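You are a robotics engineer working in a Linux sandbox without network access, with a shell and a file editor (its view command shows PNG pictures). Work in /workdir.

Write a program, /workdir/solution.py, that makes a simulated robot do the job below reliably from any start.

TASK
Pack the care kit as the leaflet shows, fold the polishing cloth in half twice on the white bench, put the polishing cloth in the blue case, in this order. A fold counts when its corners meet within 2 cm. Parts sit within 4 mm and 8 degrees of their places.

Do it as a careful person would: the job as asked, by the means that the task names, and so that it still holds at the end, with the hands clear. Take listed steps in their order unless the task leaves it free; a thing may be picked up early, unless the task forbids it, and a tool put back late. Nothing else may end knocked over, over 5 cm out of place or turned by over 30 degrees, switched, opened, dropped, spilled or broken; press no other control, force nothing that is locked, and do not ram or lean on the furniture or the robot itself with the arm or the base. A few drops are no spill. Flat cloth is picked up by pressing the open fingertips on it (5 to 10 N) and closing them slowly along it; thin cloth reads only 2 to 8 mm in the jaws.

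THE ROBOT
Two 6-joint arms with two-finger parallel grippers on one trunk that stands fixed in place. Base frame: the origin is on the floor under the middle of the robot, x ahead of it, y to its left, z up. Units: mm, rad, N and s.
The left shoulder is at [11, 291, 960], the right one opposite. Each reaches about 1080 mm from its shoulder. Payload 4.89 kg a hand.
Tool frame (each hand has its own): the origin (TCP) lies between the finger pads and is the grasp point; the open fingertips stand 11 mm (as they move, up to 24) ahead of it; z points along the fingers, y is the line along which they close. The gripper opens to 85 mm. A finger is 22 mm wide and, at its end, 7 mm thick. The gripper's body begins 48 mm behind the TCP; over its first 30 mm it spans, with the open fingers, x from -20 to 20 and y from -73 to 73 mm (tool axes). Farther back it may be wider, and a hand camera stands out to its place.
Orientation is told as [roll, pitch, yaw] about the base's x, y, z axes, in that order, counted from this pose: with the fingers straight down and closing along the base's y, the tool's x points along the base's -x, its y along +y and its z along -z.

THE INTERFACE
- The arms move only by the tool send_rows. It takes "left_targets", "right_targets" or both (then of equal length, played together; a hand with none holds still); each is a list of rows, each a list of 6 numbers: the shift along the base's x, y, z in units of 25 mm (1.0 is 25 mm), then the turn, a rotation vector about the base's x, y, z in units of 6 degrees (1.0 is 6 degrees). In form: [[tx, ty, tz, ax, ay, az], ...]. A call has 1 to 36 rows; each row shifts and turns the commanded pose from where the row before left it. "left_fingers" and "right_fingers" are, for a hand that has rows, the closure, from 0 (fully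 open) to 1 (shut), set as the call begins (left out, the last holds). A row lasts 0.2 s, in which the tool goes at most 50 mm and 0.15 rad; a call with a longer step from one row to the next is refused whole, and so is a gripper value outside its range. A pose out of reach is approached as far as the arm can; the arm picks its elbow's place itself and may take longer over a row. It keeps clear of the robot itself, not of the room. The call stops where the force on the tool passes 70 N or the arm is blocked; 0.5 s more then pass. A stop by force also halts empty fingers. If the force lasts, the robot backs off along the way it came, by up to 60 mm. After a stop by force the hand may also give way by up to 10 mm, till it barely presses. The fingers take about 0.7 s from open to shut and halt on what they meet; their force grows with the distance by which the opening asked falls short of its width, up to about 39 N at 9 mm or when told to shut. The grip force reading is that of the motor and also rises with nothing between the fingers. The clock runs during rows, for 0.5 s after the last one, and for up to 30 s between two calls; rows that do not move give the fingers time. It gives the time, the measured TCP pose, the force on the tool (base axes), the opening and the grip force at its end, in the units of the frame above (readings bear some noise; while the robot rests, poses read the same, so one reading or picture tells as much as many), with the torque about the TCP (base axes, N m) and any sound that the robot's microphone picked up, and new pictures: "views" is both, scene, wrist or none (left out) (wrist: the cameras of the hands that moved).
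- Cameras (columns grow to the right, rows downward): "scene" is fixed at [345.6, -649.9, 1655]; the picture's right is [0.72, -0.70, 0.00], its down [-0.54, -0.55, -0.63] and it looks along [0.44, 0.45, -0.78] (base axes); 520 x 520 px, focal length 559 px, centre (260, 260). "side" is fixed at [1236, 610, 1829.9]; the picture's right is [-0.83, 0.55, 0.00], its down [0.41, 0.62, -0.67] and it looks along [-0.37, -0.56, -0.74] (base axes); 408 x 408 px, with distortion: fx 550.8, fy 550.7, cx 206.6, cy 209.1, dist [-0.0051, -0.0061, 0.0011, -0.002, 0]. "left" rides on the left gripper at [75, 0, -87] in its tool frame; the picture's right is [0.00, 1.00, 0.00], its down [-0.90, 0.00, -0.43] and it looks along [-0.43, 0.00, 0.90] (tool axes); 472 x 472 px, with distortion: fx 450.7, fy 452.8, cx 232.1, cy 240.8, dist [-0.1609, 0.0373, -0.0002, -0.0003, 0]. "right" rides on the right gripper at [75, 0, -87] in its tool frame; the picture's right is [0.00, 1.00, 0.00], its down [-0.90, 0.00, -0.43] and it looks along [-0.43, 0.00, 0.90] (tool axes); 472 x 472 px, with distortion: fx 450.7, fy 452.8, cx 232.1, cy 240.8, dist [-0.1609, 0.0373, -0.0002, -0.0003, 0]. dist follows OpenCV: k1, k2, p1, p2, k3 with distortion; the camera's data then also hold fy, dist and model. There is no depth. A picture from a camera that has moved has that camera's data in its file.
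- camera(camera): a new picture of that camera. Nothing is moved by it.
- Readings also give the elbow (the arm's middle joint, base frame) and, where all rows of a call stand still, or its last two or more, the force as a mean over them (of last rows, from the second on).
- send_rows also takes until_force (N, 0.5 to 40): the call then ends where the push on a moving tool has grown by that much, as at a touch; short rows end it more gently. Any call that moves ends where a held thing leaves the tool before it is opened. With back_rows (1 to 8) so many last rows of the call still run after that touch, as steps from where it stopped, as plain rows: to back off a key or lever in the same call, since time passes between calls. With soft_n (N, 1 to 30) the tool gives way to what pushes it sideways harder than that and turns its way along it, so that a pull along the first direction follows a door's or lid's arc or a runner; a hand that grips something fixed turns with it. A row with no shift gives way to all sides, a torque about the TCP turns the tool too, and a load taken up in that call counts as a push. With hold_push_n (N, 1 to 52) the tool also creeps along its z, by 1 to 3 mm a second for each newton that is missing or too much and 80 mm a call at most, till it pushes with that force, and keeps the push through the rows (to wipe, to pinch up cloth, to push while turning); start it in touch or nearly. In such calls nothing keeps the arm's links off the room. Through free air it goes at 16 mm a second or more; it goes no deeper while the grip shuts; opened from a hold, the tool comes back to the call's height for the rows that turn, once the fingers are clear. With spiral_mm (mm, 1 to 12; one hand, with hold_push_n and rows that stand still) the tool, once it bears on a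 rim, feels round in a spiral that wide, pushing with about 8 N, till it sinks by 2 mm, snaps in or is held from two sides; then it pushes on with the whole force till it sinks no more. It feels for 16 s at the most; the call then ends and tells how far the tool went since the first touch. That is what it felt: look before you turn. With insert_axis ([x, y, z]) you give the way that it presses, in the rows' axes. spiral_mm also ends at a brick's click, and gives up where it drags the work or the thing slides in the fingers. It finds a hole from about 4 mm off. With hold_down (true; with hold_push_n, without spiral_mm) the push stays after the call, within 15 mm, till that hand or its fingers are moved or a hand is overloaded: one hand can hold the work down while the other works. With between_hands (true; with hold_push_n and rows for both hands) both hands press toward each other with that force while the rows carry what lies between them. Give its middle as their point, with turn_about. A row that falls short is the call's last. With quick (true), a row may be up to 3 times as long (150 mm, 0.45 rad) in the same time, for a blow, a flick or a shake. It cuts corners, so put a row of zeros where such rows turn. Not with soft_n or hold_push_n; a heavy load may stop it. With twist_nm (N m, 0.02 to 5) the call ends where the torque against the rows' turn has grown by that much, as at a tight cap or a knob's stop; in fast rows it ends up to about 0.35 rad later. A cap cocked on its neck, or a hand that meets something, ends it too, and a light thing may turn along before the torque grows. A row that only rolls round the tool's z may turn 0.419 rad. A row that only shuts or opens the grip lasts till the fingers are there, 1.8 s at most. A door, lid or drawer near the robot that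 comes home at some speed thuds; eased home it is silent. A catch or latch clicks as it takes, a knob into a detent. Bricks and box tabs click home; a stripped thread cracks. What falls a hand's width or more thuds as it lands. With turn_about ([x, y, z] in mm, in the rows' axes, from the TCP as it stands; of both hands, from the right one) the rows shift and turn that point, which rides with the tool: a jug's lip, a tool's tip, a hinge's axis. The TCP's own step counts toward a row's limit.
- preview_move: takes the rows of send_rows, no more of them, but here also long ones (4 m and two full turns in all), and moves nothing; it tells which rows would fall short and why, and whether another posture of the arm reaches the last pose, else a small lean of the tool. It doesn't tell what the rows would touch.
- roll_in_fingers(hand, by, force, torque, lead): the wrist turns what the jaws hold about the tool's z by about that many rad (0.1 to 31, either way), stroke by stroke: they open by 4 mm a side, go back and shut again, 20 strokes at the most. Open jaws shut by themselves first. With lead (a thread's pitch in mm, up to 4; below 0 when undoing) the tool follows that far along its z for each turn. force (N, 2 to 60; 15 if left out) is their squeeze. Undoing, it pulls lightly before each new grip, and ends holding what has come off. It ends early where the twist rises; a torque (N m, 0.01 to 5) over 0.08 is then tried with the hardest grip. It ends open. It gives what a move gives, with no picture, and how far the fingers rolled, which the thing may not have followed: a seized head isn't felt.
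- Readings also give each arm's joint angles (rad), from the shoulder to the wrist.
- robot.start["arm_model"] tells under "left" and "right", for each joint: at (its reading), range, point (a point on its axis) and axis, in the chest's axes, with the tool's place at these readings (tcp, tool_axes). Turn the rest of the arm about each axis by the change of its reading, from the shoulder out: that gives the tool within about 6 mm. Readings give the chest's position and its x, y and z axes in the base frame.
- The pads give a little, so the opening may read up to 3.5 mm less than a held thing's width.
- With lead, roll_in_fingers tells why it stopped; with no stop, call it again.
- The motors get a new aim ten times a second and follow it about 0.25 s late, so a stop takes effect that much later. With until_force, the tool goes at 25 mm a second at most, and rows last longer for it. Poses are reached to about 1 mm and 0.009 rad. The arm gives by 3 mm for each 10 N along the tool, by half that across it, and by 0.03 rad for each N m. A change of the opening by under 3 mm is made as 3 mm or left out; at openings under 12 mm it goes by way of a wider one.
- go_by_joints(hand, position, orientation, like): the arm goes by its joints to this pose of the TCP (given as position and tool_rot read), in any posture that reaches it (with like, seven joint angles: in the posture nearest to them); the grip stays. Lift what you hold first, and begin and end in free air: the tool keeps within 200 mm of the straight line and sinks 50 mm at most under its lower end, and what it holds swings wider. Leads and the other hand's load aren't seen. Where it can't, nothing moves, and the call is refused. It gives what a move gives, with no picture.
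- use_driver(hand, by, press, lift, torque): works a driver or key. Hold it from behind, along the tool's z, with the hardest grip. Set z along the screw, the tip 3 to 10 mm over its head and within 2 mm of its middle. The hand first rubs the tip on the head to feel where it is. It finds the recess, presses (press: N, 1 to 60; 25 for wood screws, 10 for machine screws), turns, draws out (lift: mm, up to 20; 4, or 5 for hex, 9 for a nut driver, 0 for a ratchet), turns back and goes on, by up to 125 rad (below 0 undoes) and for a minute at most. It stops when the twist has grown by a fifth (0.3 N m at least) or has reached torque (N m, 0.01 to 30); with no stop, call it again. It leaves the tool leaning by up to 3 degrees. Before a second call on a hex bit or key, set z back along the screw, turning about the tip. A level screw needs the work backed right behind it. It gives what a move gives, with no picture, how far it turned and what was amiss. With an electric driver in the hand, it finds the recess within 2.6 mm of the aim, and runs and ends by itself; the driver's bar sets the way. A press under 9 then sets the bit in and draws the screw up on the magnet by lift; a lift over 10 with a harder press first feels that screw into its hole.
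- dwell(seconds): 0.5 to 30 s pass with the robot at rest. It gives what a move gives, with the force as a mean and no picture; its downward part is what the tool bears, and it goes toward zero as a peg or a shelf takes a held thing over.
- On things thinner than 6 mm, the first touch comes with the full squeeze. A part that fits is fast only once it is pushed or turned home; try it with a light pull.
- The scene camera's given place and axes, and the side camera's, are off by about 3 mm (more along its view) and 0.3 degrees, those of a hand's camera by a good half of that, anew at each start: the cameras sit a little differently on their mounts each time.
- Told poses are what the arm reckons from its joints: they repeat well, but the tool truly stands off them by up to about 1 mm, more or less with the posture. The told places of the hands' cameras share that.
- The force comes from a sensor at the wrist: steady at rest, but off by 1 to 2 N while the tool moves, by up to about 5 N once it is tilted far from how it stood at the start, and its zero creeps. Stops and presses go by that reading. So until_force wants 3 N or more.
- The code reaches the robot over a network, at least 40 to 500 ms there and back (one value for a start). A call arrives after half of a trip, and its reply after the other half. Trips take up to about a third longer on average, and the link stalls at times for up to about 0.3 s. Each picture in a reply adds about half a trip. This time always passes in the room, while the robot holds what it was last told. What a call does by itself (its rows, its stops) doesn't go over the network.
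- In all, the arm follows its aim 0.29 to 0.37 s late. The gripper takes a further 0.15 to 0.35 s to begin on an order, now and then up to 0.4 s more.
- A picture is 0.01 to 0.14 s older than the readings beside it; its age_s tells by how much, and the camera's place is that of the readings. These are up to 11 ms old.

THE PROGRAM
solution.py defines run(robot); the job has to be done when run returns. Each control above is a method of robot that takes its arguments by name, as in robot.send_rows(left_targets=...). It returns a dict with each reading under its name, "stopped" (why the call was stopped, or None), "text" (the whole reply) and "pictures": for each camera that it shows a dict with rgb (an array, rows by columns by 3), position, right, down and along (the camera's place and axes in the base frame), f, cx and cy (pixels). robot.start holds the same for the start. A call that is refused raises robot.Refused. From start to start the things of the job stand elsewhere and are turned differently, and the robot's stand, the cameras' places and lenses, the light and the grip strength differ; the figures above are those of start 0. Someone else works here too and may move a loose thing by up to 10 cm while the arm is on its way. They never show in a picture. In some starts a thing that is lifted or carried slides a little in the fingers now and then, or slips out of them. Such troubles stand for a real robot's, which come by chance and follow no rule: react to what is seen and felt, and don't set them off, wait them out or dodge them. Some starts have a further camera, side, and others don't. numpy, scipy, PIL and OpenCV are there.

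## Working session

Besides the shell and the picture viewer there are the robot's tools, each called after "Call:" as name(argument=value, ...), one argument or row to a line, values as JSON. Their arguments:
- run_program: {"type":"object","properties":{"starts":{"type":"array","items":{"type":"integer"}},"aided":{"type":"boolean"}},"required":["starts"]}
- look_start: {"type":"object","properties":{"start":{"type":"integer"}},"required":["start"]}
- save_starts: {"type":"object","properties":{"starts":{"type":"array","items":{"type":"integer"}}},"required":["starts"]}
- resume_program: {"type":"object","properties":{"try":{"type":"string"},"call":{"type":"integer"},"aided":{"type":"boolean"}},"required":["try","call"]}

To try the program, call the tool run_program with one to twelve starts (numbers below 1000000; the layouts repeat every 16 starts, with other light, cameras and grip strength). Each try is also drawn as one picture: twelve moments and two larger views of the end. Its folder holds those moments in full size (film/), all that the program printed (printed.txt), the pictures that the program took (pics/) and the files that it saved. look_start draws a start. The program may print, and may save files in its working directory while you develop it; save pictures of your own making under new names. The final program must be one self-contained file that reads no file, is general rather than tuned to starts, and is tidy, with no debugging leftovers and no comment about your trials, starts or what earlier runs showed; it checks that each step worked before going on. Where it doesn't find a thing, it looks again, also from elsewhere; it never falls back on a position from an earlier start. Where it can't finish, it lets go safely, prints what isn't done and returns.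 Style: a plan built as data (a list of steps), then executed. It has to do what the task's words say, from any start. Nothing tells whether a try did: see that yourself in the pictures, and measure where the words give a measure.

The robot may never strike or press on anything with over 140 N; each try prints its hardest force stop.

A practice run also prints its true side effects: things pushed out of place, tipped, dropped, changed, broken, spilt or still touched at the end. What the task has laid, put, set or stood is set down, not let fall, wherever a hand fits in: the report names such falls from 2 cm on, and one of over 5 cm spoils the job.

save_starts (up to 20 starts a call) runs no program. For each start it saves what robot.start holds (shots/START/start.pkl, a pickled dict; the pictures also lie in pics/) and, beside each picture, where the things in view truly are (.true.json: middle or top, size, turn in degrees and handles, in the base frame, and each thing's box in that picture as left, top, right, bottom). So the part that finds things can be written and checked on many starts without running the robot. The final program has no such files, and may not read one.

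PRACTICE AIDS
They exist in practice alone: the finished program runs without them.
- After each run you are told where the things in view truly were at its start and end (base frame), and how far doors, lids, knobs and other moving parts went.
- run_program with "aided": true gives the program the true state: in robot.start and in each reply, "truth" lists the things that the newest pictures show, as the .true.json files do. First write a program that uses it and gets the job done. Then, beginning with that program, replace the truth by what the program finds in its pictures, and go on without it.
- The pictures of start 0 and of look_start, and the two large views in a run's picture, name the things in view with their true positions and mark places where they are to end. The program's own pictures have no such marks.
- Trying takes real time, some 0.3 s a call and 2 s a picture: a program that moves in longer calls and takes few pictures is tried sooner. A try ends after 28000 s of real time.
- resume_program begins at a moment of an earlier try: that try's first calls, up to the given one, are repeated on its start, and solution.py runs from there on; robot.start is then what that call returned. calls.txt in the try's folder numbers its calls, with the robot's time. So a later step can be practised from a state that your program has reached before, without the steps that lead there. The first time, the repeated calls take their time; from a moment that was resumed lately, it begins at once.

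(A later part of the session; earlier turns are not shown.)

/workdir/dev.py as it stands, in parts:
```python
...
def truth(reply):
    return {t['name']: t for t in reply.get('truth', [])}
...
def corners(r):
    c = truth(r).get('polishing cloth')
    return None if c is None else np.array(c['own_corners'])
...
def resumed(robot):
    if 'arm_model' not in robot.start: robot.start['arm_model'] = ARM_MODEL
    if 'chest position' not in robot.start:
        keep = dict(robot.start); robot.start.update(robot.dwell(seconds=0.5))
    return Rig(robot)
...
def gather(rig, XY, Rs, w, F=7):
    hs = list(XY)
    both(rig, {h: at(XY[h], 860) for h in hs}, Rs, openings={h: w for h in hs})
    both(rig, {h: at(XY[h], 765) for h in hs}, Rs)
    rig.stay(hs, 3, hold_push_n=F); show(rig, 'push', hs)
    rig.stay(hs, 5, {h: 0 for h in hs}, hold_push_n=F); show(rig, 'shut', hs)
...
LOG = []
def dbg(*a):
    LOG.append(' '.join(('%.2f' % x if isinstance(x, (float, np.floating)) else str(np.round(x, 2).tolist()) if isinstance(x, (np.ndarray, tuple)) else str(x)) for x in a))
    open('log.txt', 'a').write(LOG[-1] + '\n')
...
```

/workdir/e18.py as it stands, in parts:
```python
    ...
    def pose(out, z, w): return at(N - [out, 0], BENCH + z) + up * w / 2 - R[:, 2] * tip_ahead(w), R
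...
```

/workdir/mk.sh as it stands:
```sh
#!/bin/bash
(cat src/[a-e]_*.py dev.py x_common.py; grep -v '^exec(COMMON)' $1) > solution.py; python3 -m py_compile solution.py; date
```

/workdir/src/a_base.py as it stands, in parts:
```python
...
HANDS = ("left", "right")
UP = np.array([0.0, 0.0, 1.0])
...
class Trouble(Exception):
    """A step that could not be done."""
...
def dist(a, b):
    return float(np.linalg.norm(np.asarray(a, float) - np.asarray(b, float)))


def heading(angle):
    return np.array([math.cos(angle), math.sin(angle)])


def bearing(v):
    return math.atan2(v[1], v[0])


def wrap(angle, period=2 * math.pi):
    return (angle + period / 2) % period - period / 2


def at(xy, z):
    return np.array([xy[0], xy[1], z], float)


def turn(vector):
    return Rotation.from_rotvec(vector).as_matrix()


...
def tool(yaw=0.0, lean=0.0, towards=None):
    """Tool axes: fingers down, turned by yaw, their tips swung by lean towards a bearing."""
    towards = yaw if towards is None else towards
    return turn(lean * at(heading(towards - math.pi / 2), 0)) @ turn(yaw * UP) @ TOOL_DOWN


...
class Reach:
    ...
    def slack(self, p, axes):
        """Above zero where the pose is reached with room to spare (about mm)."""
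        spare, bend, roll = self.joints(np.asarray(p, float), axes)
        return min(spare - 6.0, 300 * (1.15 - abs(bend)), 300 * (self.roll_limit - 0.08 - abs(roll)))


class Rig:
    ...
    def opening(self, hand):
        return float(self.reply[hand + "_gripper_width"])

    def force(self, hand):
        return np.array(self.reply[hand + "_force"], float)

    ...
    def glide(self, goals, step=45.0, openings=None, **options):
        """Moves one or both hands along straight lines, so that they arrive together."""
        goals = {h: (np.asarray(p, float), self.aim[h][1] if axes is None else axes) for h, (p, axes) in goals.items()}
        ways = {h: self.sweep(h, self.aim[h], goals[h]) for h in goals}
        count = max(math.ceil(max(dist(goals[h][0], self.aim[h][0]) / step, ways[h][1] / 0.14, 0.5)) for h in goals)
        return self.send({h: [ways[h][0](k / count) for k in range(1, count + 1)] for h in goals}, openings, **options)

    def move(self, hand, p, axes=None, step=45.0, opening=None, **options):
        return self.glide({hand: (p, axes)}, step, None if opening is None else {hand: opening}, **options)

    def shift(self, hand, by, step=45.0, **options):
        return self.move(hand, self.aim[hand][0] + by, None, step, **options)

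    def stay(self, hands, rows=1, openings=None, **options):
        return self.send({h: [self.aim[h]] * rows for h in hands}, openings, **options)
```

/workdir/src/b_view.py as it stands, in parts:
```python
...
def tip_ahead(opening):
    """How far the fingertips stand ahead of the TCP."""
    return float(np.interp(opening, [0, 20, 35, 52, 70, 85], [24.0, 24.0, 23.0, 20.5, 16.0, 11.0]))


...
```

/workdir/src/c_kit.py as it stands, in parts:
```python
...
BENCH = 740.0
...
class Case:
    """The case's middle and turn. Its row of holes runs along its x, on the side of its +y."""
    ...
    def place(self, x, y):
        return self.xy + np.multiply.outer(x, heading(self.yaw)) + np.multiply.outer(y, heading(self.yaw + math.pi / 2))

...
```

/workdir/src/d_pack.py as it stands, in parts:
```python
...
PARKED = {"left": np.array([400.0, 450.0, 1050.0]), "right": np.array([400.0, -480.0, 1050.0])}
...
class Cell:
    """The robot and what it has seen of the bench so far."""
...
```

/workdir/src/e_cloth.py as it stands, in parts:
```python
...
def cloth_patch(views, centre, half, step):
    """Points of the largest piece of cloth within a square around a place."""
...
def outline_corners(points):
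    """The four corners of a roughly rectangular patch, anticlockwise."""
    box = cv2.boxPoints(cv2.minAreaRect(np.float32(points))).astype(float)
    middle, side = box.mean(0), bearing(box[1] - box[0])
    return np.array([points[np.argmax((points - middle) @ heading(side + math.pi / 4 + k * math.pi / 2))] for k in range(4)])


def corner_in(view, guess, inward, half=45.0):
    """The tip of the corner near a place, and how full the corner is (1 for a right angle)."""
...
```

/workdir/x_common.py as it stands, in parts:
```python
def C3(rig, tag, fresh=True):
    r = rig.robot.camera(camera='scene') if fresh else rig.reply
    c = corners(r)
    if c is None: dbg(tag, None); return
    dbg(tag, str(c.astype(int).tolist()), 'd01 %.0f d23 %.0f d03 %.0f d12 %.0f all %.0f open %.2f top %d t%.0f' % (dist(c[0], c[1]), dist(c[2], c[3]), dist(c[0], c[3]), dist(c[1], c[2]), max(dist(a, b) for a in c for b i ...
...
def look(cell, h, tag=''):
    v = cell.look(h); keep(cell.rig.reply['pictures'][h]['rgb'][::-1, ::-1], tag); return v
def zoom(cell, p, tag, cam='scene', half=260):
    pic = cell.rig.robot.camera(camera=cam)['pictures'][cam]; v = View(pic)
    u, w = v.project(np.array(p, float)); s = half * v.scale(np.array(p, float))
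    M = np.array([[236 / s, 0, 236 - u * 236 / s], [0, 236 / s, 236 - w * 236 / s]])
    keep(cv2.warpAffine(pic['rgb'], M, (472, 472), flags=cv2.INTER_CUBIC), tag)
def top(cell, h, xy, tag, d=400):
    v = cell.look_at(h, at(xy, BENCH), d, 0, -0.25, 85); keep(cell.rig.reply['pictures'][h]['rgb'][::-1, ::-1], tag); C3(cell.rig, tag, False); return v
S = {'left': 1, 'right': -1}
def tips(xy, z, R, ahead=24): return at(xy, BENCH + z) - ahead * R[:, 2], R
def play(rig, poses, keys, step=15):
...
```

Call:
run_program(
  starts=[16,18,22,23],
  aided=true,
)

```text
start 16: the program crashed; ended at 84 s after 37 calls; force stops 0; side effects: ck cloth is still touched; picture: runs/022_start16/film.png
truly, at the start (base frame, mm): care case middle [815.0, -401.0, 752.0], turned -85.0 degrees; glass cleaner bottle middle [970.0, -164.0, 778.0], turned -120.0 degrees; brass gland middle [699.0, -196.0, 759.0], turned -137.0 degrees; grease tub middle [870.0, -186.0, 758.0], turned 66.0 degrees; stopping plug middle [612.0, -363.0, 754.0], turned 4.0 degrees; drying capsule middle [622.0, -228.0, 761.0], turned 98.0 degrees; touch-up paint pot middle [768.0, -155.0, 758.0], turned 46.0 degrees; polishing cloth middle [798.0, 104.0, 741.0], its own corners [[606.0, 265.0, 741.0], [640.0, -77.0, 741.0], [980.0, -50.0, 741.0], [947.0, 291.0, 741.0]], 100% lying open; white bench top [907.0, -50.0, 740.0], turned -90.0 degrees; blue case top [784.0, -404.0, 744.0], turned -85.0 degrees
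truly, at the end (base frame, mm): care case middle [815.0, -401.0, 752.0], turned -85.0 degrees; glass cleaner bottle middle [970.0, -164.0, 778.0], turned -120.0 degrees; brass gland middle [699.0, -196.0, 759.0], turned -137.0 degrees; grease tub middle [870.0, -186.0, 758.0], turned 66.0 degrees; stopping plug middle [612.0, -363.0, 754.0], turned 4.0 degrees; drying capsule middle [622.0, -228.0, 761.0], turned 98.0 degrees; touch-up paint pot middle [768.0, -155.0, 758.0], turned 46.0 degrees; polishing cloth middle [614.0, 124.0, 752.0], its own corners [[534.0, 292.0, 741.0], [529.0, -25.0, 745.0], [528.0, -31.0, 741.0], [530.0, 279.0, 740.0]], 47% lying open; white bench top [907.0, -50.0, 740.0], turned -90.0 degrees; blue case top [784.0, -404.0, 744.0], turned -85.0 degrees
Traceback (most recent call last):
  File "solution.py", line 1198, in run
    try: trial(robot)
         ~~~~~^^^^^^^
  File "solution.py", line 1237, in trial
    play(rig, pair, [(0, 0, 2, zn, q, 0), (0, 0, 20, 24, q, slack / 2), (0, 0, 186, 190, q, slack)]); C3(rig, 'lift'); zoom(cell, at((G + N) / 2, 830), 'lift')
    ~~~~^^^^^^^^^^^^^^^^^^^^^^^^^^^^^^^^^^^^^^^^^^^^^^^^^^^^^^^^^^^^^^^^^^^^^^^^^^^^^^^^^^^^^^^^^^^^
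  File "solution.py", line 1182, in play
    dbg('SHORT', rig.reply['stopped'], keys[-1], *[(h, rig.pose(h)[0], paths[h][-1][0]) for h in paths]); raise Trouble('short')
    ~~~^^^^^^^^^^^^^^^^^^^^^^^^^^^^^^^^^^^^^^^^^^^^^^^^^^^^^^^^^^^^^^^^^^^^^^^^^^^^^^^^^^^^^^^^^^^^^^^^^
  File "solution.py", line 1143, in dbg
    LOG.append(' '.join(('%.2f' % x if isinstance(x, (float, np.floating)) else str(np.round(x, 2).tolist()) if isinstance(x, (np.ndarray, tuple)) else str(x)) for x in a))
               ~~~~~~~~^^^^^^^^^^^^^^^^^^^^^^^^^^^^^^^^^^^^^^^^^^^^^^^^^^^^^^^^^^^^^^^^^^^^^^^^^^^^^^^^^^^^^^^^^^^^^^^^^^^^^^^^^^^^^^^^^^^^^^^^^^^^^^^^^^^^^^^^^^^^^^^^^^^^
  File "solution.py", line 1143, in <genexpr>
    LOG.append(' '.join(('%.2f' % x if isinstance(x, (float, np.floating)) else str(np.round(x, 2).tolist()) if isinstance(x, (np.ndarray, tuple)) else str(x)) for x in a))
                                                                                    ~~~~~~~~^^^^^^
ValueError: setting an array element with a sequence. The requested array has an inhomogeneous shape after 1 dimensions. The detected shape was (3,) + inhomogeneous part.

start 18: the program ran to its end; ended at 187 s after 77 calls; force stops 0; side effects: none; picture: runs/022_start18/film.png
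truly, at the start (base frame, mm): care case middle [700.0, -385.0, 752.0], turned 85.0 degrees; glass cleaner bottle middle [508.0, -124.0, 778.0], turned -10.0 degrees; brass gland middle [578.0, -185.0, 759.0], turned -127.0 degrees; grease tub middle [732.0, -196.0, 758.0], turned 38.0 degrees; stopping plug middle [501.0, -244.0, 754.0], turned 58.0 degrees; drying capsule middle [671.0, -187.0, 761.0], turned 70.0 degrees; touch-up paint pot middle [767.0, -131.0, 758.0], turned -59.0 degrees; polishing cloth middle [673.0, 155.0, 741.0], its own corners [[532.0, 362.0, 741.0], [471.0, 24.0, 741.0], [806.0, -43.0, 741.0], [867.0, 295.0, 741.0]], 100% lying open; white bench top [807.0, 0.0, 740.0], turned -90.0 degrees; blue case top [731.0, -387.0, 744.0], turned 85.0 degrees
truly, at the end (base frame, mm): care case middle [700.0, -385.0, 752.0], turned 85.0 degrees; glass cleaner bottle middle [508.0, -124.0, 778.0], turned -10.0 degrees; brass gland middle [578.0, -185.0, 759.0], turned -127.0 degrees; grease tub middle [732.0, -196.0, 758.0], turned 38.0 degrees; stopping plug middle [501.0, -244.0, 754.0], turned 58.0 degrees; drying capsule middle [671.0, -187.0, 761.0], turned 70.0 degrees; touch-up paint pot middle [767.0, -131.0, 758.0], turned -59.0 degrees; polishing cloth middle [749.0, -378.0, 761.0], its own corners [[800.0, -489.0, 756.0], [794.0, -481.0, 767.0], [804.0, -476.0, 752.0], [801.0, -481.0, 753.0]], 17% lying open; white bench top [807.0, 0.0, 740.0], turned -90.0 degrees; blue case top [731.0, -387.0, 744.0], turned 85.0 degrees; leaflet middle [1029.0, -158.0, 873.0], turned -100.0 degrees

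start 22: the program ran to its end; ended at 158 s after 77 calls; force stops 0; side effects: none; picture: runs/022_start22/film.png
truly, at the start (base frame, mm): care case middle [740.0, -456.0, 752.0], turned -23.0 degrees; glass cleaner bottle middle [768.0, -183.0, 778.0], turned 35.0 degrees; brass gland middle [574.0, -163.0, 759.0], turned -7.0 degrees; grease tub middle [964.0, -234.0, 758.0], turned 131.0 degrees; stopping plug middle [858.0, -147.0, 754.0], turned -122.0 degrees; drying capsule middle [864.0, -227.0, 761.0], turned -180.0 degrees; touch-up paint pot middle [685.0, -150.0, 758.0], turned -164.0 degrees; polishing cloth middle [777.0, 79.0, 741.0], its own corners [[591.0, 247.0, 741.0], [612.0, -96.0, 741.0], [953.0, -82.0, 741.0], [933.0, 261.0, 741.0]], 100% lying open; white bench top [907.0, -50.0, 740.0], turned -90.0 degrees; blue case top [728.0, -485.0, 744.0], turned -23.0 degrees
truly, at the end (base frame, mm): care case middle [740.0, -456.0, 752.0], turned -23.0 degrees; glass cleaner bottle middle [768.0, -183.0, 778.0], turned 35.0 degrees; brass gland middle [574.0, -163.0, 759.0], turned -7.0 degrees; grease tub middle [964.0, -234.0, 758.0], turned 131.0 degrees; stopping plug middle [858.0, -147.0, 754.0], turned -122.0 degrees; drying capsule middle [864.0, -227.0, 761.0], turned -180.0 degrees; touch-up paint pot middle [685.0, -150.0, 758.0], turned -164.0 degrees; polishing cloth middle [735.0, -492.0, 756.0], its own corners [[702.0, -380.0, 745.0], [712.0, -384.0, 751.0], [696.0, -382.0, 751.0], [709.0, -383.0, 748.0]], 22% lying open; white bench top [907.0, -50.0, 740.0], turned -90.0 degrees; blue case top [728.0, -485.0, 744.0], turned -23.0 degrees

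start 23: the program ran to its end; ended at 159 s after 77 calls; force stops 0; side effects: none; picture: runs/022_start23/film.png
truly, at the start (base frame, mm): care case middle [656.0, -445.0, 752.0], turned 1.0 degrees; glass cleaner bottle middle [845.0, -246.0, 778.0], turned -112.0 degrees; brass gland middle [688.0, -246.0, 759.0], turned 56.0 degrees; grease tub middle [819.0, -182.0, 758.0], turned -77.0 degrees; stopping plug middle [733.0, -193.0, 754.0], turned 159.0 degrees; drying capsule middle [868.0, -390.0, 761.0], turned 100.0 degrees; touch-up paint pot middle [559.0, -234.0, 758.0], turned 43.0 degrees; polishing cloth middle [650.0, 48.0, 741.0], its own corners [[459.0, 209.0, 741.0], [491.0, -132.0, 741.0], [832.0, -107.0, 741.0], [800.0, 235.0, 741.0]], 100% lying open; white bench top [807.0, -100.0, 740.0], turned -90.0 degrees; blue case top [656.0, -476.0, 744.0], turned 1.0 degrees; leaflet middle [996.0, -98.0, 873.0], turned -93.0 degrees
truly, at the end (base frame, mm): care case middle [656.0, -445.0, 752.0], turned 1.0 degrees; glass cleaner bottle middle [845.0, -246.0, 778.0], turned -112.0 degrees; brass gland middle [688.0, -246.0, 759.0], turned 56.0 degrees; grease tub middle [819.0, -182.0, 758.0], turned -77.0 degrees; stopping plug middle [733.0, -193.0, 754.0], turned 159.0 degrees; drying capsule middle [868.0, -390.0, 761.0], turned 100.0 degrees; touch-up paint pot middle [559.0, -234.0, 758.0], turned 43.0 degrees; polishing cloth middle [673.0, -480.0, 759.0], its own corners [[617.0, -376.0, 746.0], [626.0, -377.0, 752.0], [619.0, -380.0, 749.0], [649.0, -376.0, 747.0]], 19% lying open; white bench top [807.0, -100.0, 740.0], turned -90.0 degrees; blue case top [656.0, -476.0, 744.0], turned 1.0 degrees
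```

```bash
cd /workdir; for d in runs/022_*; do echo == $d; cut -c1-260 $d/log.txt; done
```

```text
== runs/022_start16
variant 4 6 0 O
  shut None [4.0, 2.4, 765.8, 8.0] [4.0, 5.3, 765.9, 6.1]
fold1 [[533, 307, 739], [529, -37, 735], [534, -47, 735], [534, 295, 735]] d01 344 d23 342 d03 13 d12 11 all 354 open 0.51 top 753 t45
near -22.00 far [698.0, 127.25] 143.00 ym 129.50
faces 9.20 [-10.5, 0.9, 1.0]
  shut None [6.8, 3.5, 766.3, 7.1]
shut2 [[542, 301, 742], [535, -35, 745], [535, -42, 742], [537, 290, 738]] d01 336 d23 332 d03 13 d12 8 all 343 open 0.47 top 772 t82
== runs/022_start18
variant 6 10 0 C
  shut None [2.7, 5.9, 766.0, 8.6] [2.1, 33.1, 765.5, 6.0]
fold1 [[433, 326, 740], [431, -17, 738], [434, -26, 737], [435, 315, 735]] d01 343 d23 341 d03 12 d12 10 all 352 open 0.51 top 752 t51
near -23.00 far [597.0, 150.0] 142.00 ym 149.50
faces 2.70 [0.1, 0.2, -0.1]
  shut None [1.7, 32.8, 766.1, 6.2]
shut2 [[444, 325, 742], [436, -13, 743], [439, -22, 741], [440, 312, 740]] d01 338 d23 334 d03 14 d12 10 all 347 open 0.47 top 767 t91
lift [[412, 160, 807], [414, 143, 811], [419, 148, 801], [415, 158, 808]] d01 18 d23 13 d03 4 d12 12 all 18 open 0.12 top 948 t96
laid2 [[454, 115, 741], [467, 120, 747], [471, 106, 745], [463, 107, 744]] d01 15 d23 8 d03 12 d12 15 all 20 open 0.26 top 790 t107
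out [[454, 115, 741], [467, 120, 747], [471, 106, 745], [464, 108, 743]] d01 15 d23 8 d03 12 d12 15 all 20 open 0.26 top 788 t115
fold2 [[454, 115, 741], [467, 120, 747], [471, 106, 745], [463, 108, 744]] d01 15 d23 8 d03 12 d12 15 all 20 open 0.26 top 788 t130
K [[635.29, 240.75], [480.29, 254.75], [456.29, 115.75], [634.29, 73.75]] 2 0.61
  shut None [4.4, 21.0, 765.2, 7.1]
up [[521, 164, 1007], [529, 170, 1012], [528, 166, 1000], [525, 165, 1004]] d01 11 d23 5 d03 5 d12 13 all 13 open 0.10 top 1018 t157
b 2.27
in [[806, -479, 767], [798, -469, 769], [803, -472, 760], [804, -475, 763]] d01 13 d23 4 d03 6 d12 11 all 13 open 0.16 top 781 t174
case [[800, -489, 756], [794, -481, 767], [804, -476, 752], [801, -481, 753]] d01 15 d23 6 d03 9 d12 19 all 19 open 0.17 top 779 t187
== runs/022_start22
variant 8 3 0 O
  shut None [2.3, 26.8, 765.7, 6.9] [4.4, 3.1, 765.5, 8.3]
fold1 [[533, 280, 740], [530, -63, 738], [535, -72, 737], [535, 269, 736]] d01 343 d23 341 d03 12 d12 10 all 352 open 0.51 top 753 t45
near -24.00 far [699.0, 102.5] 144.00 ym 103.50
faces 3.60 [-9.7, -0.2, -0.5]
  shut None [6.5, 15.6, 766.2, 6.6]
shut2 [[545, 277, 743], [541, -62, 744], [542, -71, 741], [542, 269, 741]] d01 339 d23 340 d03 9 d12 10 all 348 open 0.48 top 778 t77
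lift [[510, 155, 795], [500, 79, 800], [500, 81, 790], [517, 116, 797]] d01 77 d23 40 d03 40 d12 10 all 77 open 0.12 top 947 t81
laid2 [[558, 61, 741], [551, 66, 749], [554, 50, 745], [561, 53, 741]] d01 12 d23 9 d03 9 d12 17 all 18 open 0.25 top 781 t90
out [[558, 60, 741], [552, 63, 747], [555, 47, 743], [562, 51, 741]] d01 9 d23 8 d03 10 d12 17 all 17 open 0.25 top 792 t95
fold2 [[558, 61, 741], [551, 63, 747], [554, 47, 743], [561, 52, 741]] d01 9 d23 9 d03 9 d12 17 all 17 open 0.27 top 772 t108
K [[732.29, 201.0], [559.29, 216.0], [555.29, 48.0], [723.29, 31.0]] 0 0.71
  shut None [6.8, 3.1, 764.2, 7.0]
up [[615, 92, 809], [592, 74, 838], [602, 77, 822], [599, 84, 825]] d01 41 d23 8 d03 24 d12 19 all 41 open 0.11 top 1025 t135
b -1.19
in [[702, -380, 745], [712, -385, 751], [696, -382, 750], [710, -383, 748]] d01 13 d23 14 d03 9 d12 16 all 16 open 0.21 top 786 t149
case [[702, -380, 745], [712, -384, 751], [696, -382, 751], [709, -383, 748]] d01 12 d23 13 d03 8 d12 16 all 16 open 0.22 top 779 t158
== runs/022_start23
variant 6 6 0.50 O
  shut None [2.0, 38.6, 765.4, 6.9] [2.0, 38.6, 765.5, 7.9]
fold1 [[432, 249, 739], [430, -94, 737], [434, -103, 736], [436, 238, 736]] d01 343 d23 341 d03 12 d12 10 all 352 open 0.51 top 753 t41
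near -27.00 far [595.0, 71.25] 140.00 ym 72.50
faces 4.40 [-15.0, 2.3, -0.4]
  shut None [6.0, 17.8, 766.3, 6.6]
shut2 [[445, 247, 742], [442, -93, 743], [443, -102, 741], [443, 238, 741]] d01 340 d23 340 d03 9 d12 9 all 349 open 0.47 top 777 t78
lift [[417, 106, 794], [409, 53, 799], [413, 55, 789], [426, 87, 796]] d01 54 d23 35 d03 21 d12 11 all 54 open 0.12 top 946 t82
laid2 [[460, 38, 741], [463, 22, 744], [466, 14, 741], [469, 31, 741]] d01 17 d23 17 d03 11 d12 9 all 25 open 0.27 top 781 t91
out [[460, 38, 741], [463, 20, 743], [466, 14, 741], [469, 31, 741]] d01 18 d23 17 d03 11 d12 7 all 25 open 0.27 top 780 t97
fold2 [[460, 38, 741], [463, 20, 743], [466, 14, 741], [469, 31, 741]] d01 18 d23 17 d03 11 d12 7 all 25 open 0.27 top 779 t110
K [[627.29, 176.88], [464.29, 184.88], [464.29, 16.88], [632.29, 0.88]] 0 0.78
  shut None [3.6, 13.7, 764.1, 7.3]
up [[507, 74, 814], [492, 66, 844], [497, 68, 835], [489, 79, 835]] d01 34 d23 14 d03 28 d12 10 all 34 open 0.11 top 1030 t136
b -0.77
in [[617, -377, 747], [626, -377, 752], [620, -380, 749], [649, -376, 747]] d01 10 d23 29 d03 32 d12 7 all 32 open 0.18 top 790 t150
case [[617, -376, 746], [626, -377, 752], [619, -380, 749], [649, -376, 747]] d01 11 d23 30 d03 32 d12 8 all 32 open 0.19 top 783 t159
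```

View /workdir/runs/022_start18/sheet.png

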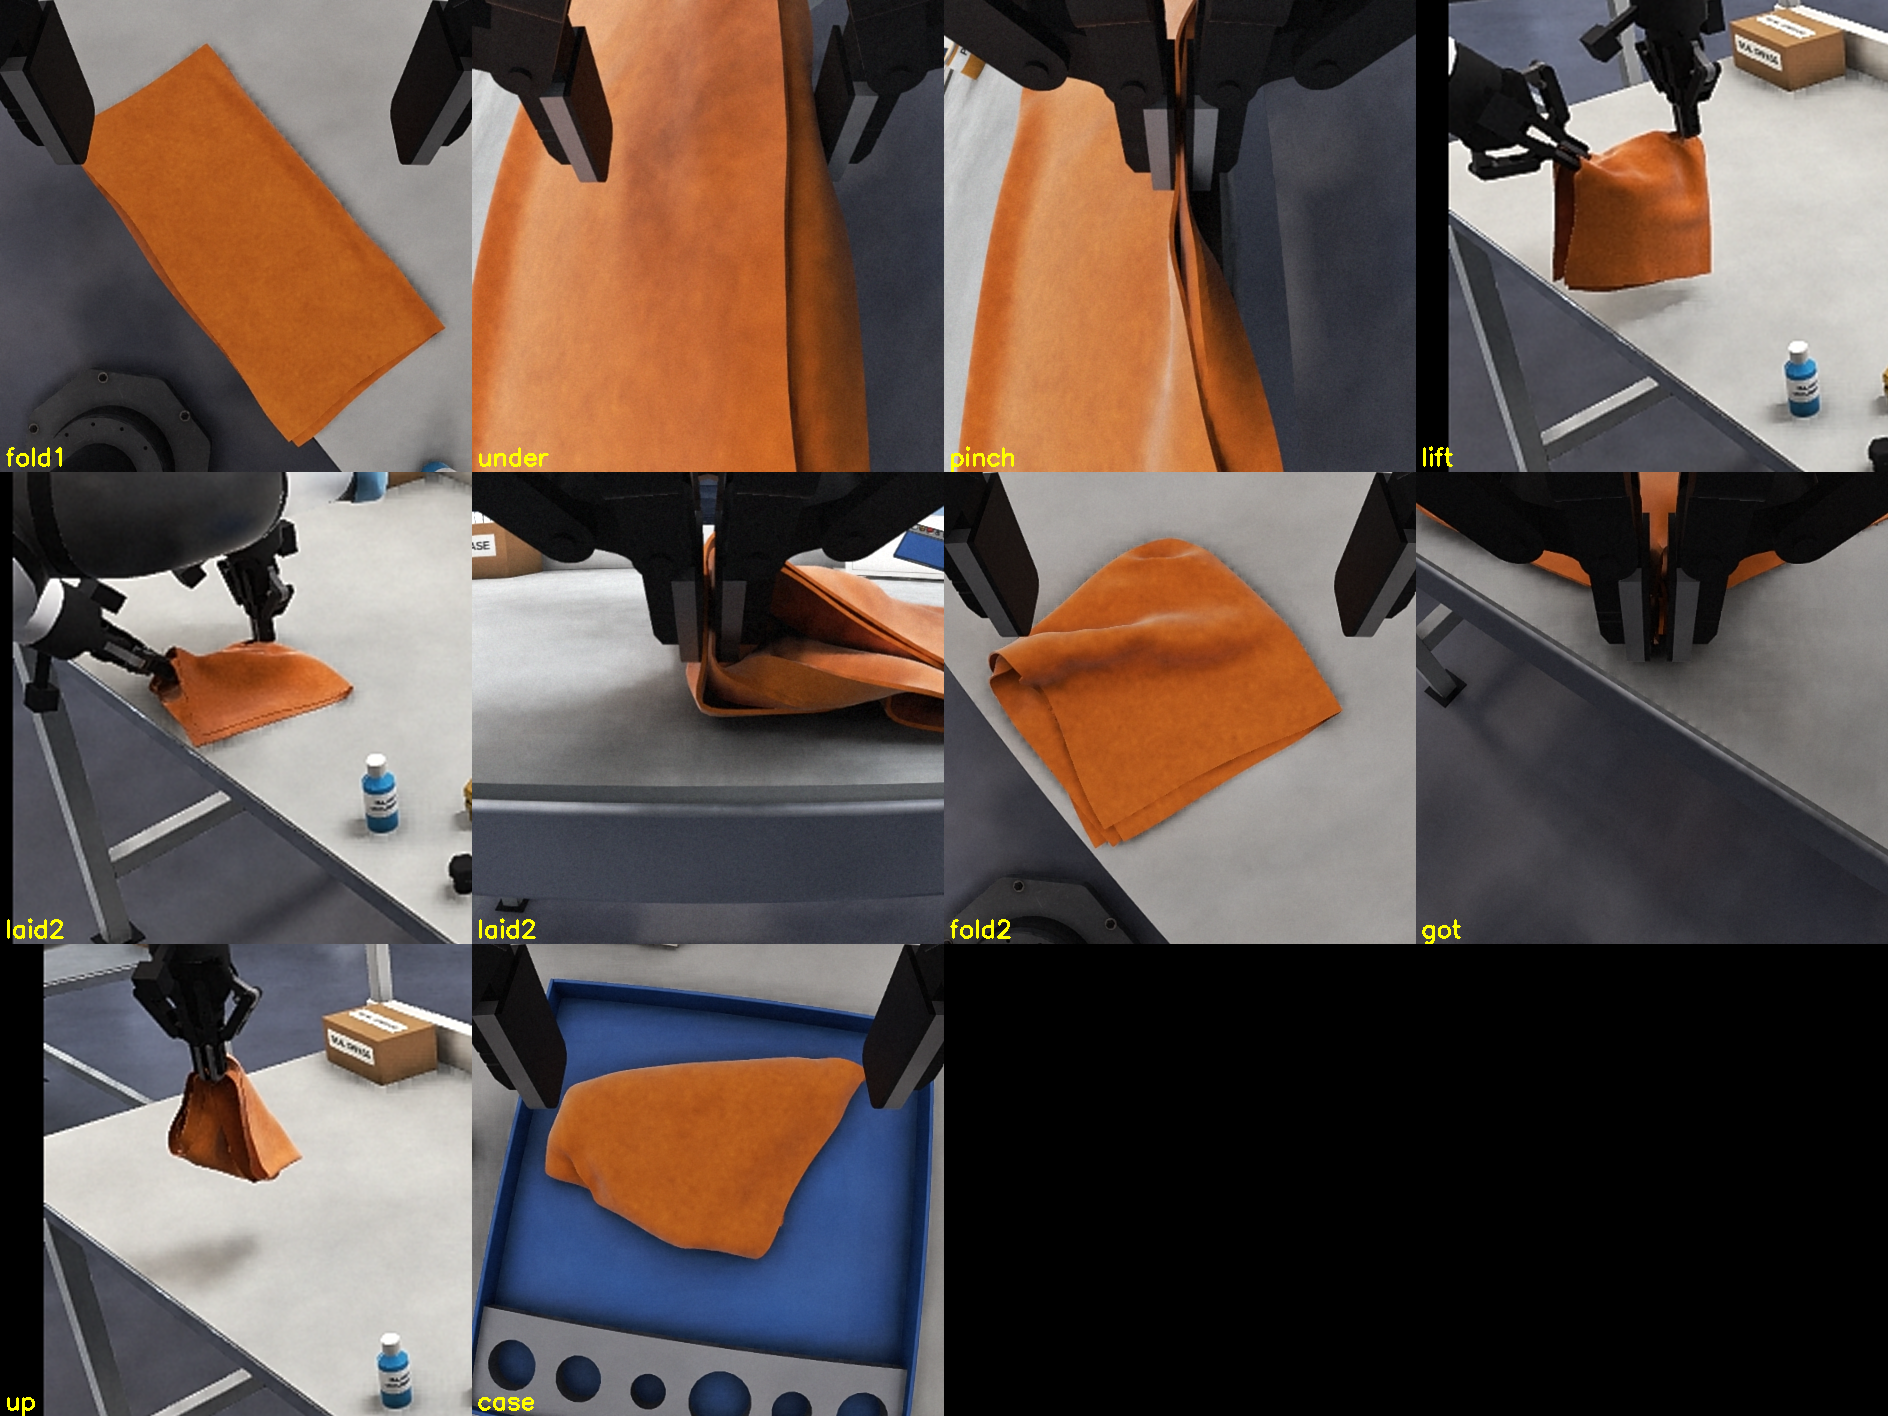

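View /workdir/runs/022_start22/sheet.png

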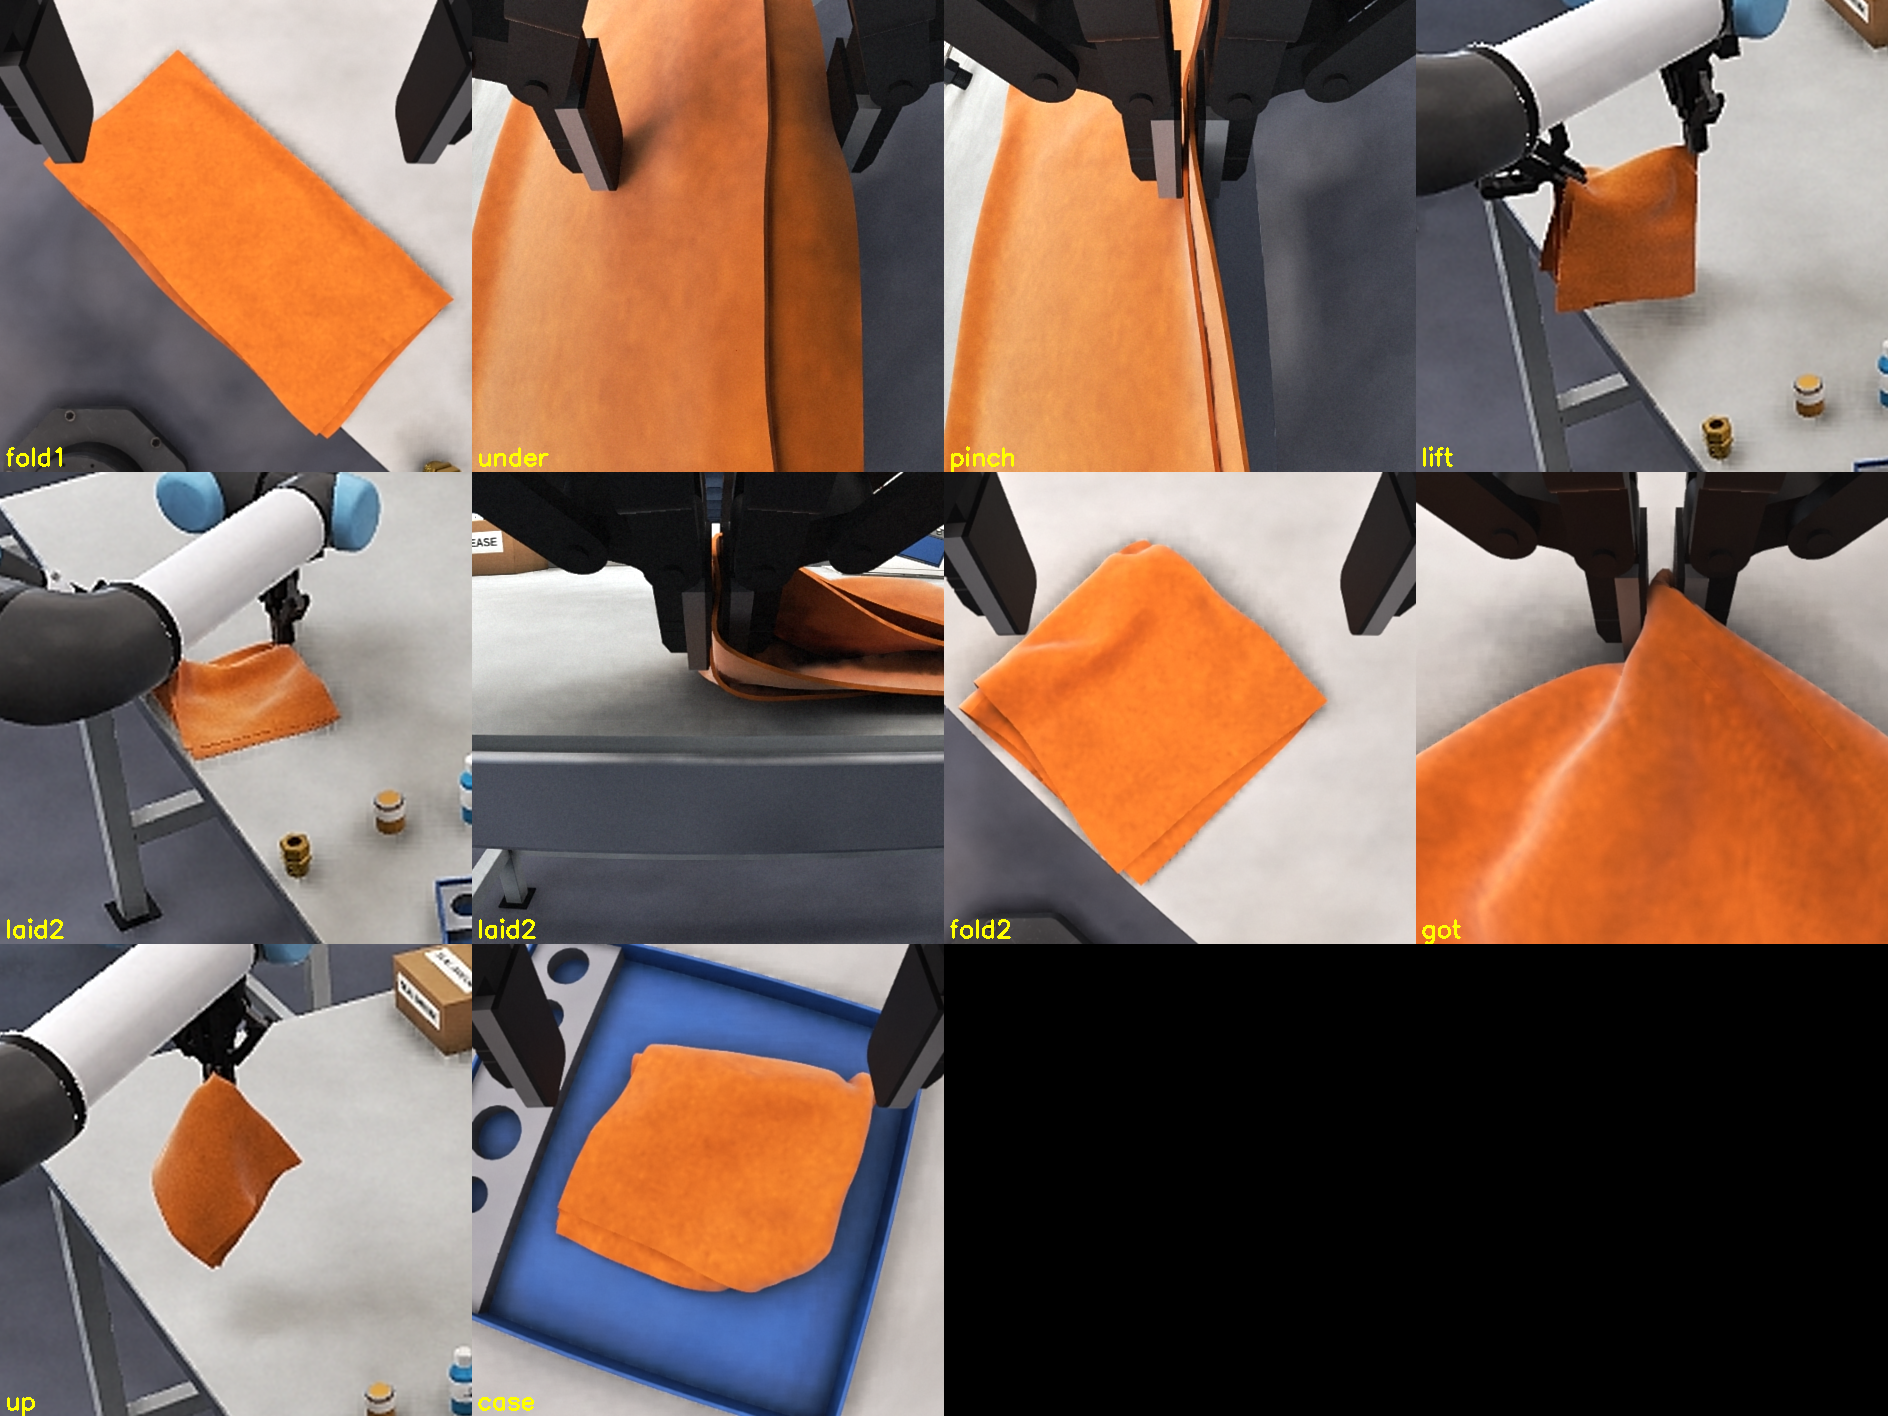

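```bash
cd /workdir; python - <<'E'
s=open('dev.py').read()
s=s.replace("""def dbg(*a):
    LOG.append(' '.join(('%.2f' % x if isinstance(x, (float, np.floating)) else str(np.round(x, 2).tolist()) if isinstance(x, (np.ndarray, tuple)) else str(x)) for x in a))""",
"""def fmt(x):
    if isinstance(x, (float, np.floating)): return '%.2f' % x if abs(x) < 10 else '%.1f' % x
    if isinstance(x, (np.ndarray, tuple, list)): return '[' + ' '.join(fmt(y) for y in x) + ']'
    if isinstance(x, dict): return '{' + ' '.join(f'{k}:{fmt(v)}' for k, v in x.items()) + '}'
    return str(x)
def dbg(*a):
    LOG.append(' '.join(fmt(x) for x in a))""")
open('dev.py','w').write(s)
E
cat > e19.py <<'E'
import traceback
def run(robot):
    try: trial(robot)
    except Exception as e: dbg('TROUBLE', traceback.format_exc()[-600:])
q = np.pi / 2
def side_tool(h, lean, splay=0.12):
    """closing in the x-z plane, camera outward"""
    R = tool(-S[h] * q, lean, 0.0)
    return R @ turn([0, -splay, 0])
def hem_pinch(cell, N, lean):
    rig = cell.rig
    def poses(out, z, w):
        P = {}
        for h in N:
            R = side_tool(h, lean); up = R[:, 1] * np.sign(R[2, 1])
            P[h] = at(N[h] - [out, 0], BENCH + z) + up * w / 2 - R[:, 2] * tip_ahead(w), R
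        return P
    ok = rig.glide(poses(45, 90, 56), openings={h: 56 for h in N}) and rig.glide(poses(40, -32, 56), 25) and rig.glide(poses(6, -32, 56), 10)
    if not ok: dbg('hem', rig.reply['stopped'], [rig.pose(h)[0] for h in N]); raise Trouble('reach')
    for h in N: look(cell, h, 'under')
    rig.glide(poses(5, 6, 56), 8)
    for w in (40, 24, 10): rig.glide(poses(4, 6, w), openings={h: w for h in N})
    rig.stay(list(N), 1, {h: 0 for h in N}); dbg('faces', *[(rig.opening(h), rig.force(h)) for h in N])
    for h in N: look(cell, h, 'pinch')
def bar1(x, y, phi, W, z):
    return {h: tips(np.array([x, y]) + S[h] * W * heading(phi), z, tool(phi)) for h in HANDS}
def trial(robot):
    resumed(robot); cell = Cell(robot); rig = cell.rig
    rig.glide({h: (PARKED[h], tool()) for h in HANDS})
    r = robot.camera(camera='scene'); T0 = truth(r); C = corners(r)[:, :2]; edge = T0['white bench']['top'][0] - 352
    cc = T0['care case']; case = Case(np.array(cc['centre'][:2]), np.radians(cc['yaw']))
    rel, way = {815: (0, 'side'), 700: (0.6, 'flip'), 771: (0.6, 'side'), 740: (0, 'flip'), 656: (0.6, 'side'), 787: (0, 'O'), 750: (0, 'O')}[int(cc['centre'][0])]; dbg('variant', rel, way)
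    l, r = (C[0] + C[3]) / 2, (C[1] + C[2]) / 2
    c, phi, W = (l + r) / 2, bearing(l - r), dist(l, r) / 2 - 14
    gather(cell, {h: (c + S[h] * W * heading(phi), tool(phi)) for h in HANDS}, 38)
    x = edge - 8 + W; y = 10 if edge < 500 else 40; yh = y + 215
    play(rig, bar1, [(*c, phi, W, 2), (*c, phi, W, 20), (*c, phi, W, 180), (x, yh, 0, W, 180), (x, yh - 10, 0, W, 166), (x, yh - 60, 0, W, 136), (x, yh - 135, 0, W, 70), (x, yh - 195, 0, W, 25), (x, y, 0, W, 6)])
    rig.stay(HANDS, 4, {h: 22 for h in HANDS}); rig.glide({h: (rig.aim[h][0] + 35 * UP, None) for h in HANDS}, 8); rig.glide({h: (at(rig.aim[h][0], 900), None) for h in HANDS})
    rig.move('left', PARKED['left'], tool()); v = top(cell, 'right', np.array([edge + 100, y + 80]), 'fold1')
    K = outline_corners(cloth_patch([v], np.array([edge + 140, y + 80]), 220, 1.0)); K = K[np.argsort(K[:, 0])[:2]]; K = dict(zip(('right', 'left'), K[np.argsort(K[:, 1])])); dbg('near', K, edge)
    rig.move('right', [edge, -200, 950], tool())
    N = {h: np.array([edge, K[h][1] - S[h] * 22]) for h in HANDS}
    hem_pinch(cell, N, 0.77)
    W2 = dist(N['left'], N['right']) / 2; y0 = (N['left'][1] + N['right'][1]) / 2; depth = {h: edge - 4 - K[h][0] for h in HANDS}
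    def bar2(x, y, z, lean, a=0.0):
        Z = turn(a * UP)
        return {h: tips(np.array([x, y]) + S[h] * W2 * heading(a + q), z, Z @ side_tool(h, lean)) for h in HANDS}
    y2 = 20.0 if edge > 500 else 60.0; xh = edge + 5; L = 326
    play(rig, bar2, [(edge - 4, y0, 6, 0.77), (edge, y0, 40, 0.6), (edge + 60, y0, 200, 0.2), (edge + 90, y0, L + 20, 0), (xh, y2, L + 20, 0)], 20); C3(rig, 'hang'); zoom(cell, (xh, y2, 900), 'hang')
    play(rig, bar2, [(xh, y2, L + 20, 0), (xh + 40, y2, L - 12, 0), (xh + 200, y2, L - 140, 0), (xh + 170, y2, 140, 0), (xh + 115, y2, 75, 0)], 16); C3(rig, 'laid'); zoom(cell, (xh + 100, y2, 780), 'laid')
    T = {}
    for h in HANDS:
        T[h], full = corner_in(look(cell, h, 'free'), np.array([xh + 55, y2 + S[h] * (W2 + 22)]), -S[h] * np.pi / 4); dbg(h, 'free', T[h], full)
    a = bearing(T['left'] - T['right']) - q; u = heading(a)
    m = T['left'] - (W2 + 22) * heading(a + q) + (depth['left'] + (3 if rel == 0 else 0)) * u; dbg('place', m, a, depth)
    play(rig, bar2, [(xh + 115, y2, 75, 0, 0), (*(m + 18 * u), 35, rel, a), (*m, 8 + 8 * rel, rel, a)], 8); C3(rig, 'placed')
    if rel:
        rig.stay(HANDS, 4, {h: 14 for h in HANDS}); rig.glide({h: (rig.aim[h][0] + at(-35 * u, 4), None) for h in HANDS}, 6)
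    else:
        for w in (14, 30, 54): rig.stay(HANDS, 2, {h: w for h in HANDS})
    rig.glide({h: (rig.aim[h][0] + 40 * UP, None) for h in HANDS}, 10); rig.glide({h: (at(rig.aim[h][0], 900), None) for h in HANDS})
    rig.move('left', PARKED['left'], tool()); sq = m + 70 * u
    v = top(cell, 'right', sq, 'fold2', 300); C = corners(rig.reply)[:, :2]
    K = outline_corners(cloth_patch([v], sq, 200, 1.0)); k = (np.argmin([dist(p, C.mean(0)) for p in K]) + 2) % 4
    h = 'right'; one = lambda x, y, a, z, lean=0.0: {h: tips((x, y), z, tool(a, lean))}
    mid = case.place(0, -31)
    if way == 'side':
        e0 = (K[k] + K[(k - 1) % 4]) / 2; a = bearing(K[k] - K[(k - 1) % 4]) + q; e = heading(a); dbg('side', e0, a); w = 56
        pin = e0 + (w - 6) * e; R = tool(a - q, 0.1, a)
        rig.move(h, *tips(pin - w / 2 * e, 60, R), opening=w); rig.move(h, *tips(pin - w / 2 * e, 8, R), 10); rig.stay([h], 5, hold_push_n=7)
        for w1 in (48, 40, 32, 24, 16, 0):
            rig.move(h, rig.aim[h][0] + at((w - max(w1, 8)) / 2 * e, 0), opening=w1, hold_push_n=7); w = w1
        rig.stay([h], 4, hold_push_n=7); dbg('side shut', rig.opening(h), rig.pose(h)[0]); look(cell, h, 'got'); C3(rig, 'got', False)
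        p = rig.aim[h][0][:2]; a = a - q; rig.move(h, *tips(p, 12, tool(a)), 8)
        play(rig, one, [(*p, a, 12), (*(p + 10 * e), a, 40), (*(p + 60 * e), a, 200)]); C3(rig, 'up'); zoom(cell, at(p + 60 * e, 860), 'up')
        b = q + wrap(case.yaw - q, np.pi); e2 = heading(b); b -= q
        play(rig, one, [(*(p + 60 * e), a, 200), (*(p + 60 * e), a, 250), (*(mid + 105 * e2), b, 250)], 30)
        play(rig, one, [(*(mid + 105 * e2), b, 250), (*(mid + 105 * e2), b, 160), (*(mid + 65 * e2), b, 125), (*(mid + 0 * e2), b, 70), (*(mid - 50 * e2), b, 30), (*(mid - 65 * e2), b, 14)], 12); C3(rig, 'in')
        for w in (20, 34, 50): rig.stay([h], 2, {h: w})
    else:
        a = bearing(K[(k + 2) % 4] - K[k]); p = K[k] + 14 * heading(a); e = heading(a); dbg('K', K, k, a)
        gather(cell, {h: (p, tool(a))}, 60); look(cell, h, 'got')
        play(rig, one, [(*p, a, 2), (*(p + 10 * e), a, 40), (*(p + 80 * e), a, 255)]); C3(rig, 'up'); zoom(cell, at(p + 80 * e, 880), 'up')
        b = max((case.yaw + j for j in (np.pi / 4, 3 * np.pi / 4)), key=lambda b: min(rig.reach[h].slack(*tips(mid + t * heading(b), z, tool(0))) for t, z in ((150, 255), (-115, 10))))
        e2 = heading(b); b = wrap(b + (np.pi if way == 'flip' else 0)); dbg('b', b); ln = -0.5 if way == 'flip' else 0
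        play(rig, one, [(*(p + 80 * e), a, 255), (*(p + 80 * e), a, 320), (*(mid + 140 * e2), b, 320)], 30)
        play(rig, one, [(*(mid + 140 * e2), b, 320, 0), (*(mid + 140 * e2), b, 240, 0), (*(mid + 95 * e2), b, 205, ln / 2), (*(mid + 0 * e2), b, 130, ln), (*(mid - 85 * e2), b, 45, ln), (*(mid - 108 * e2), b, 22, ln)], 12); C3(rig, 'in')
        rig.stay([h], 4, {h: 24})
    rig.shift(h, UP * 40, 8); top(cell, h, mid, 'case', 300)
E
./mk.sh e19.py
```

```text
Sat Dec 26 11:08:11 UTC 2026
```

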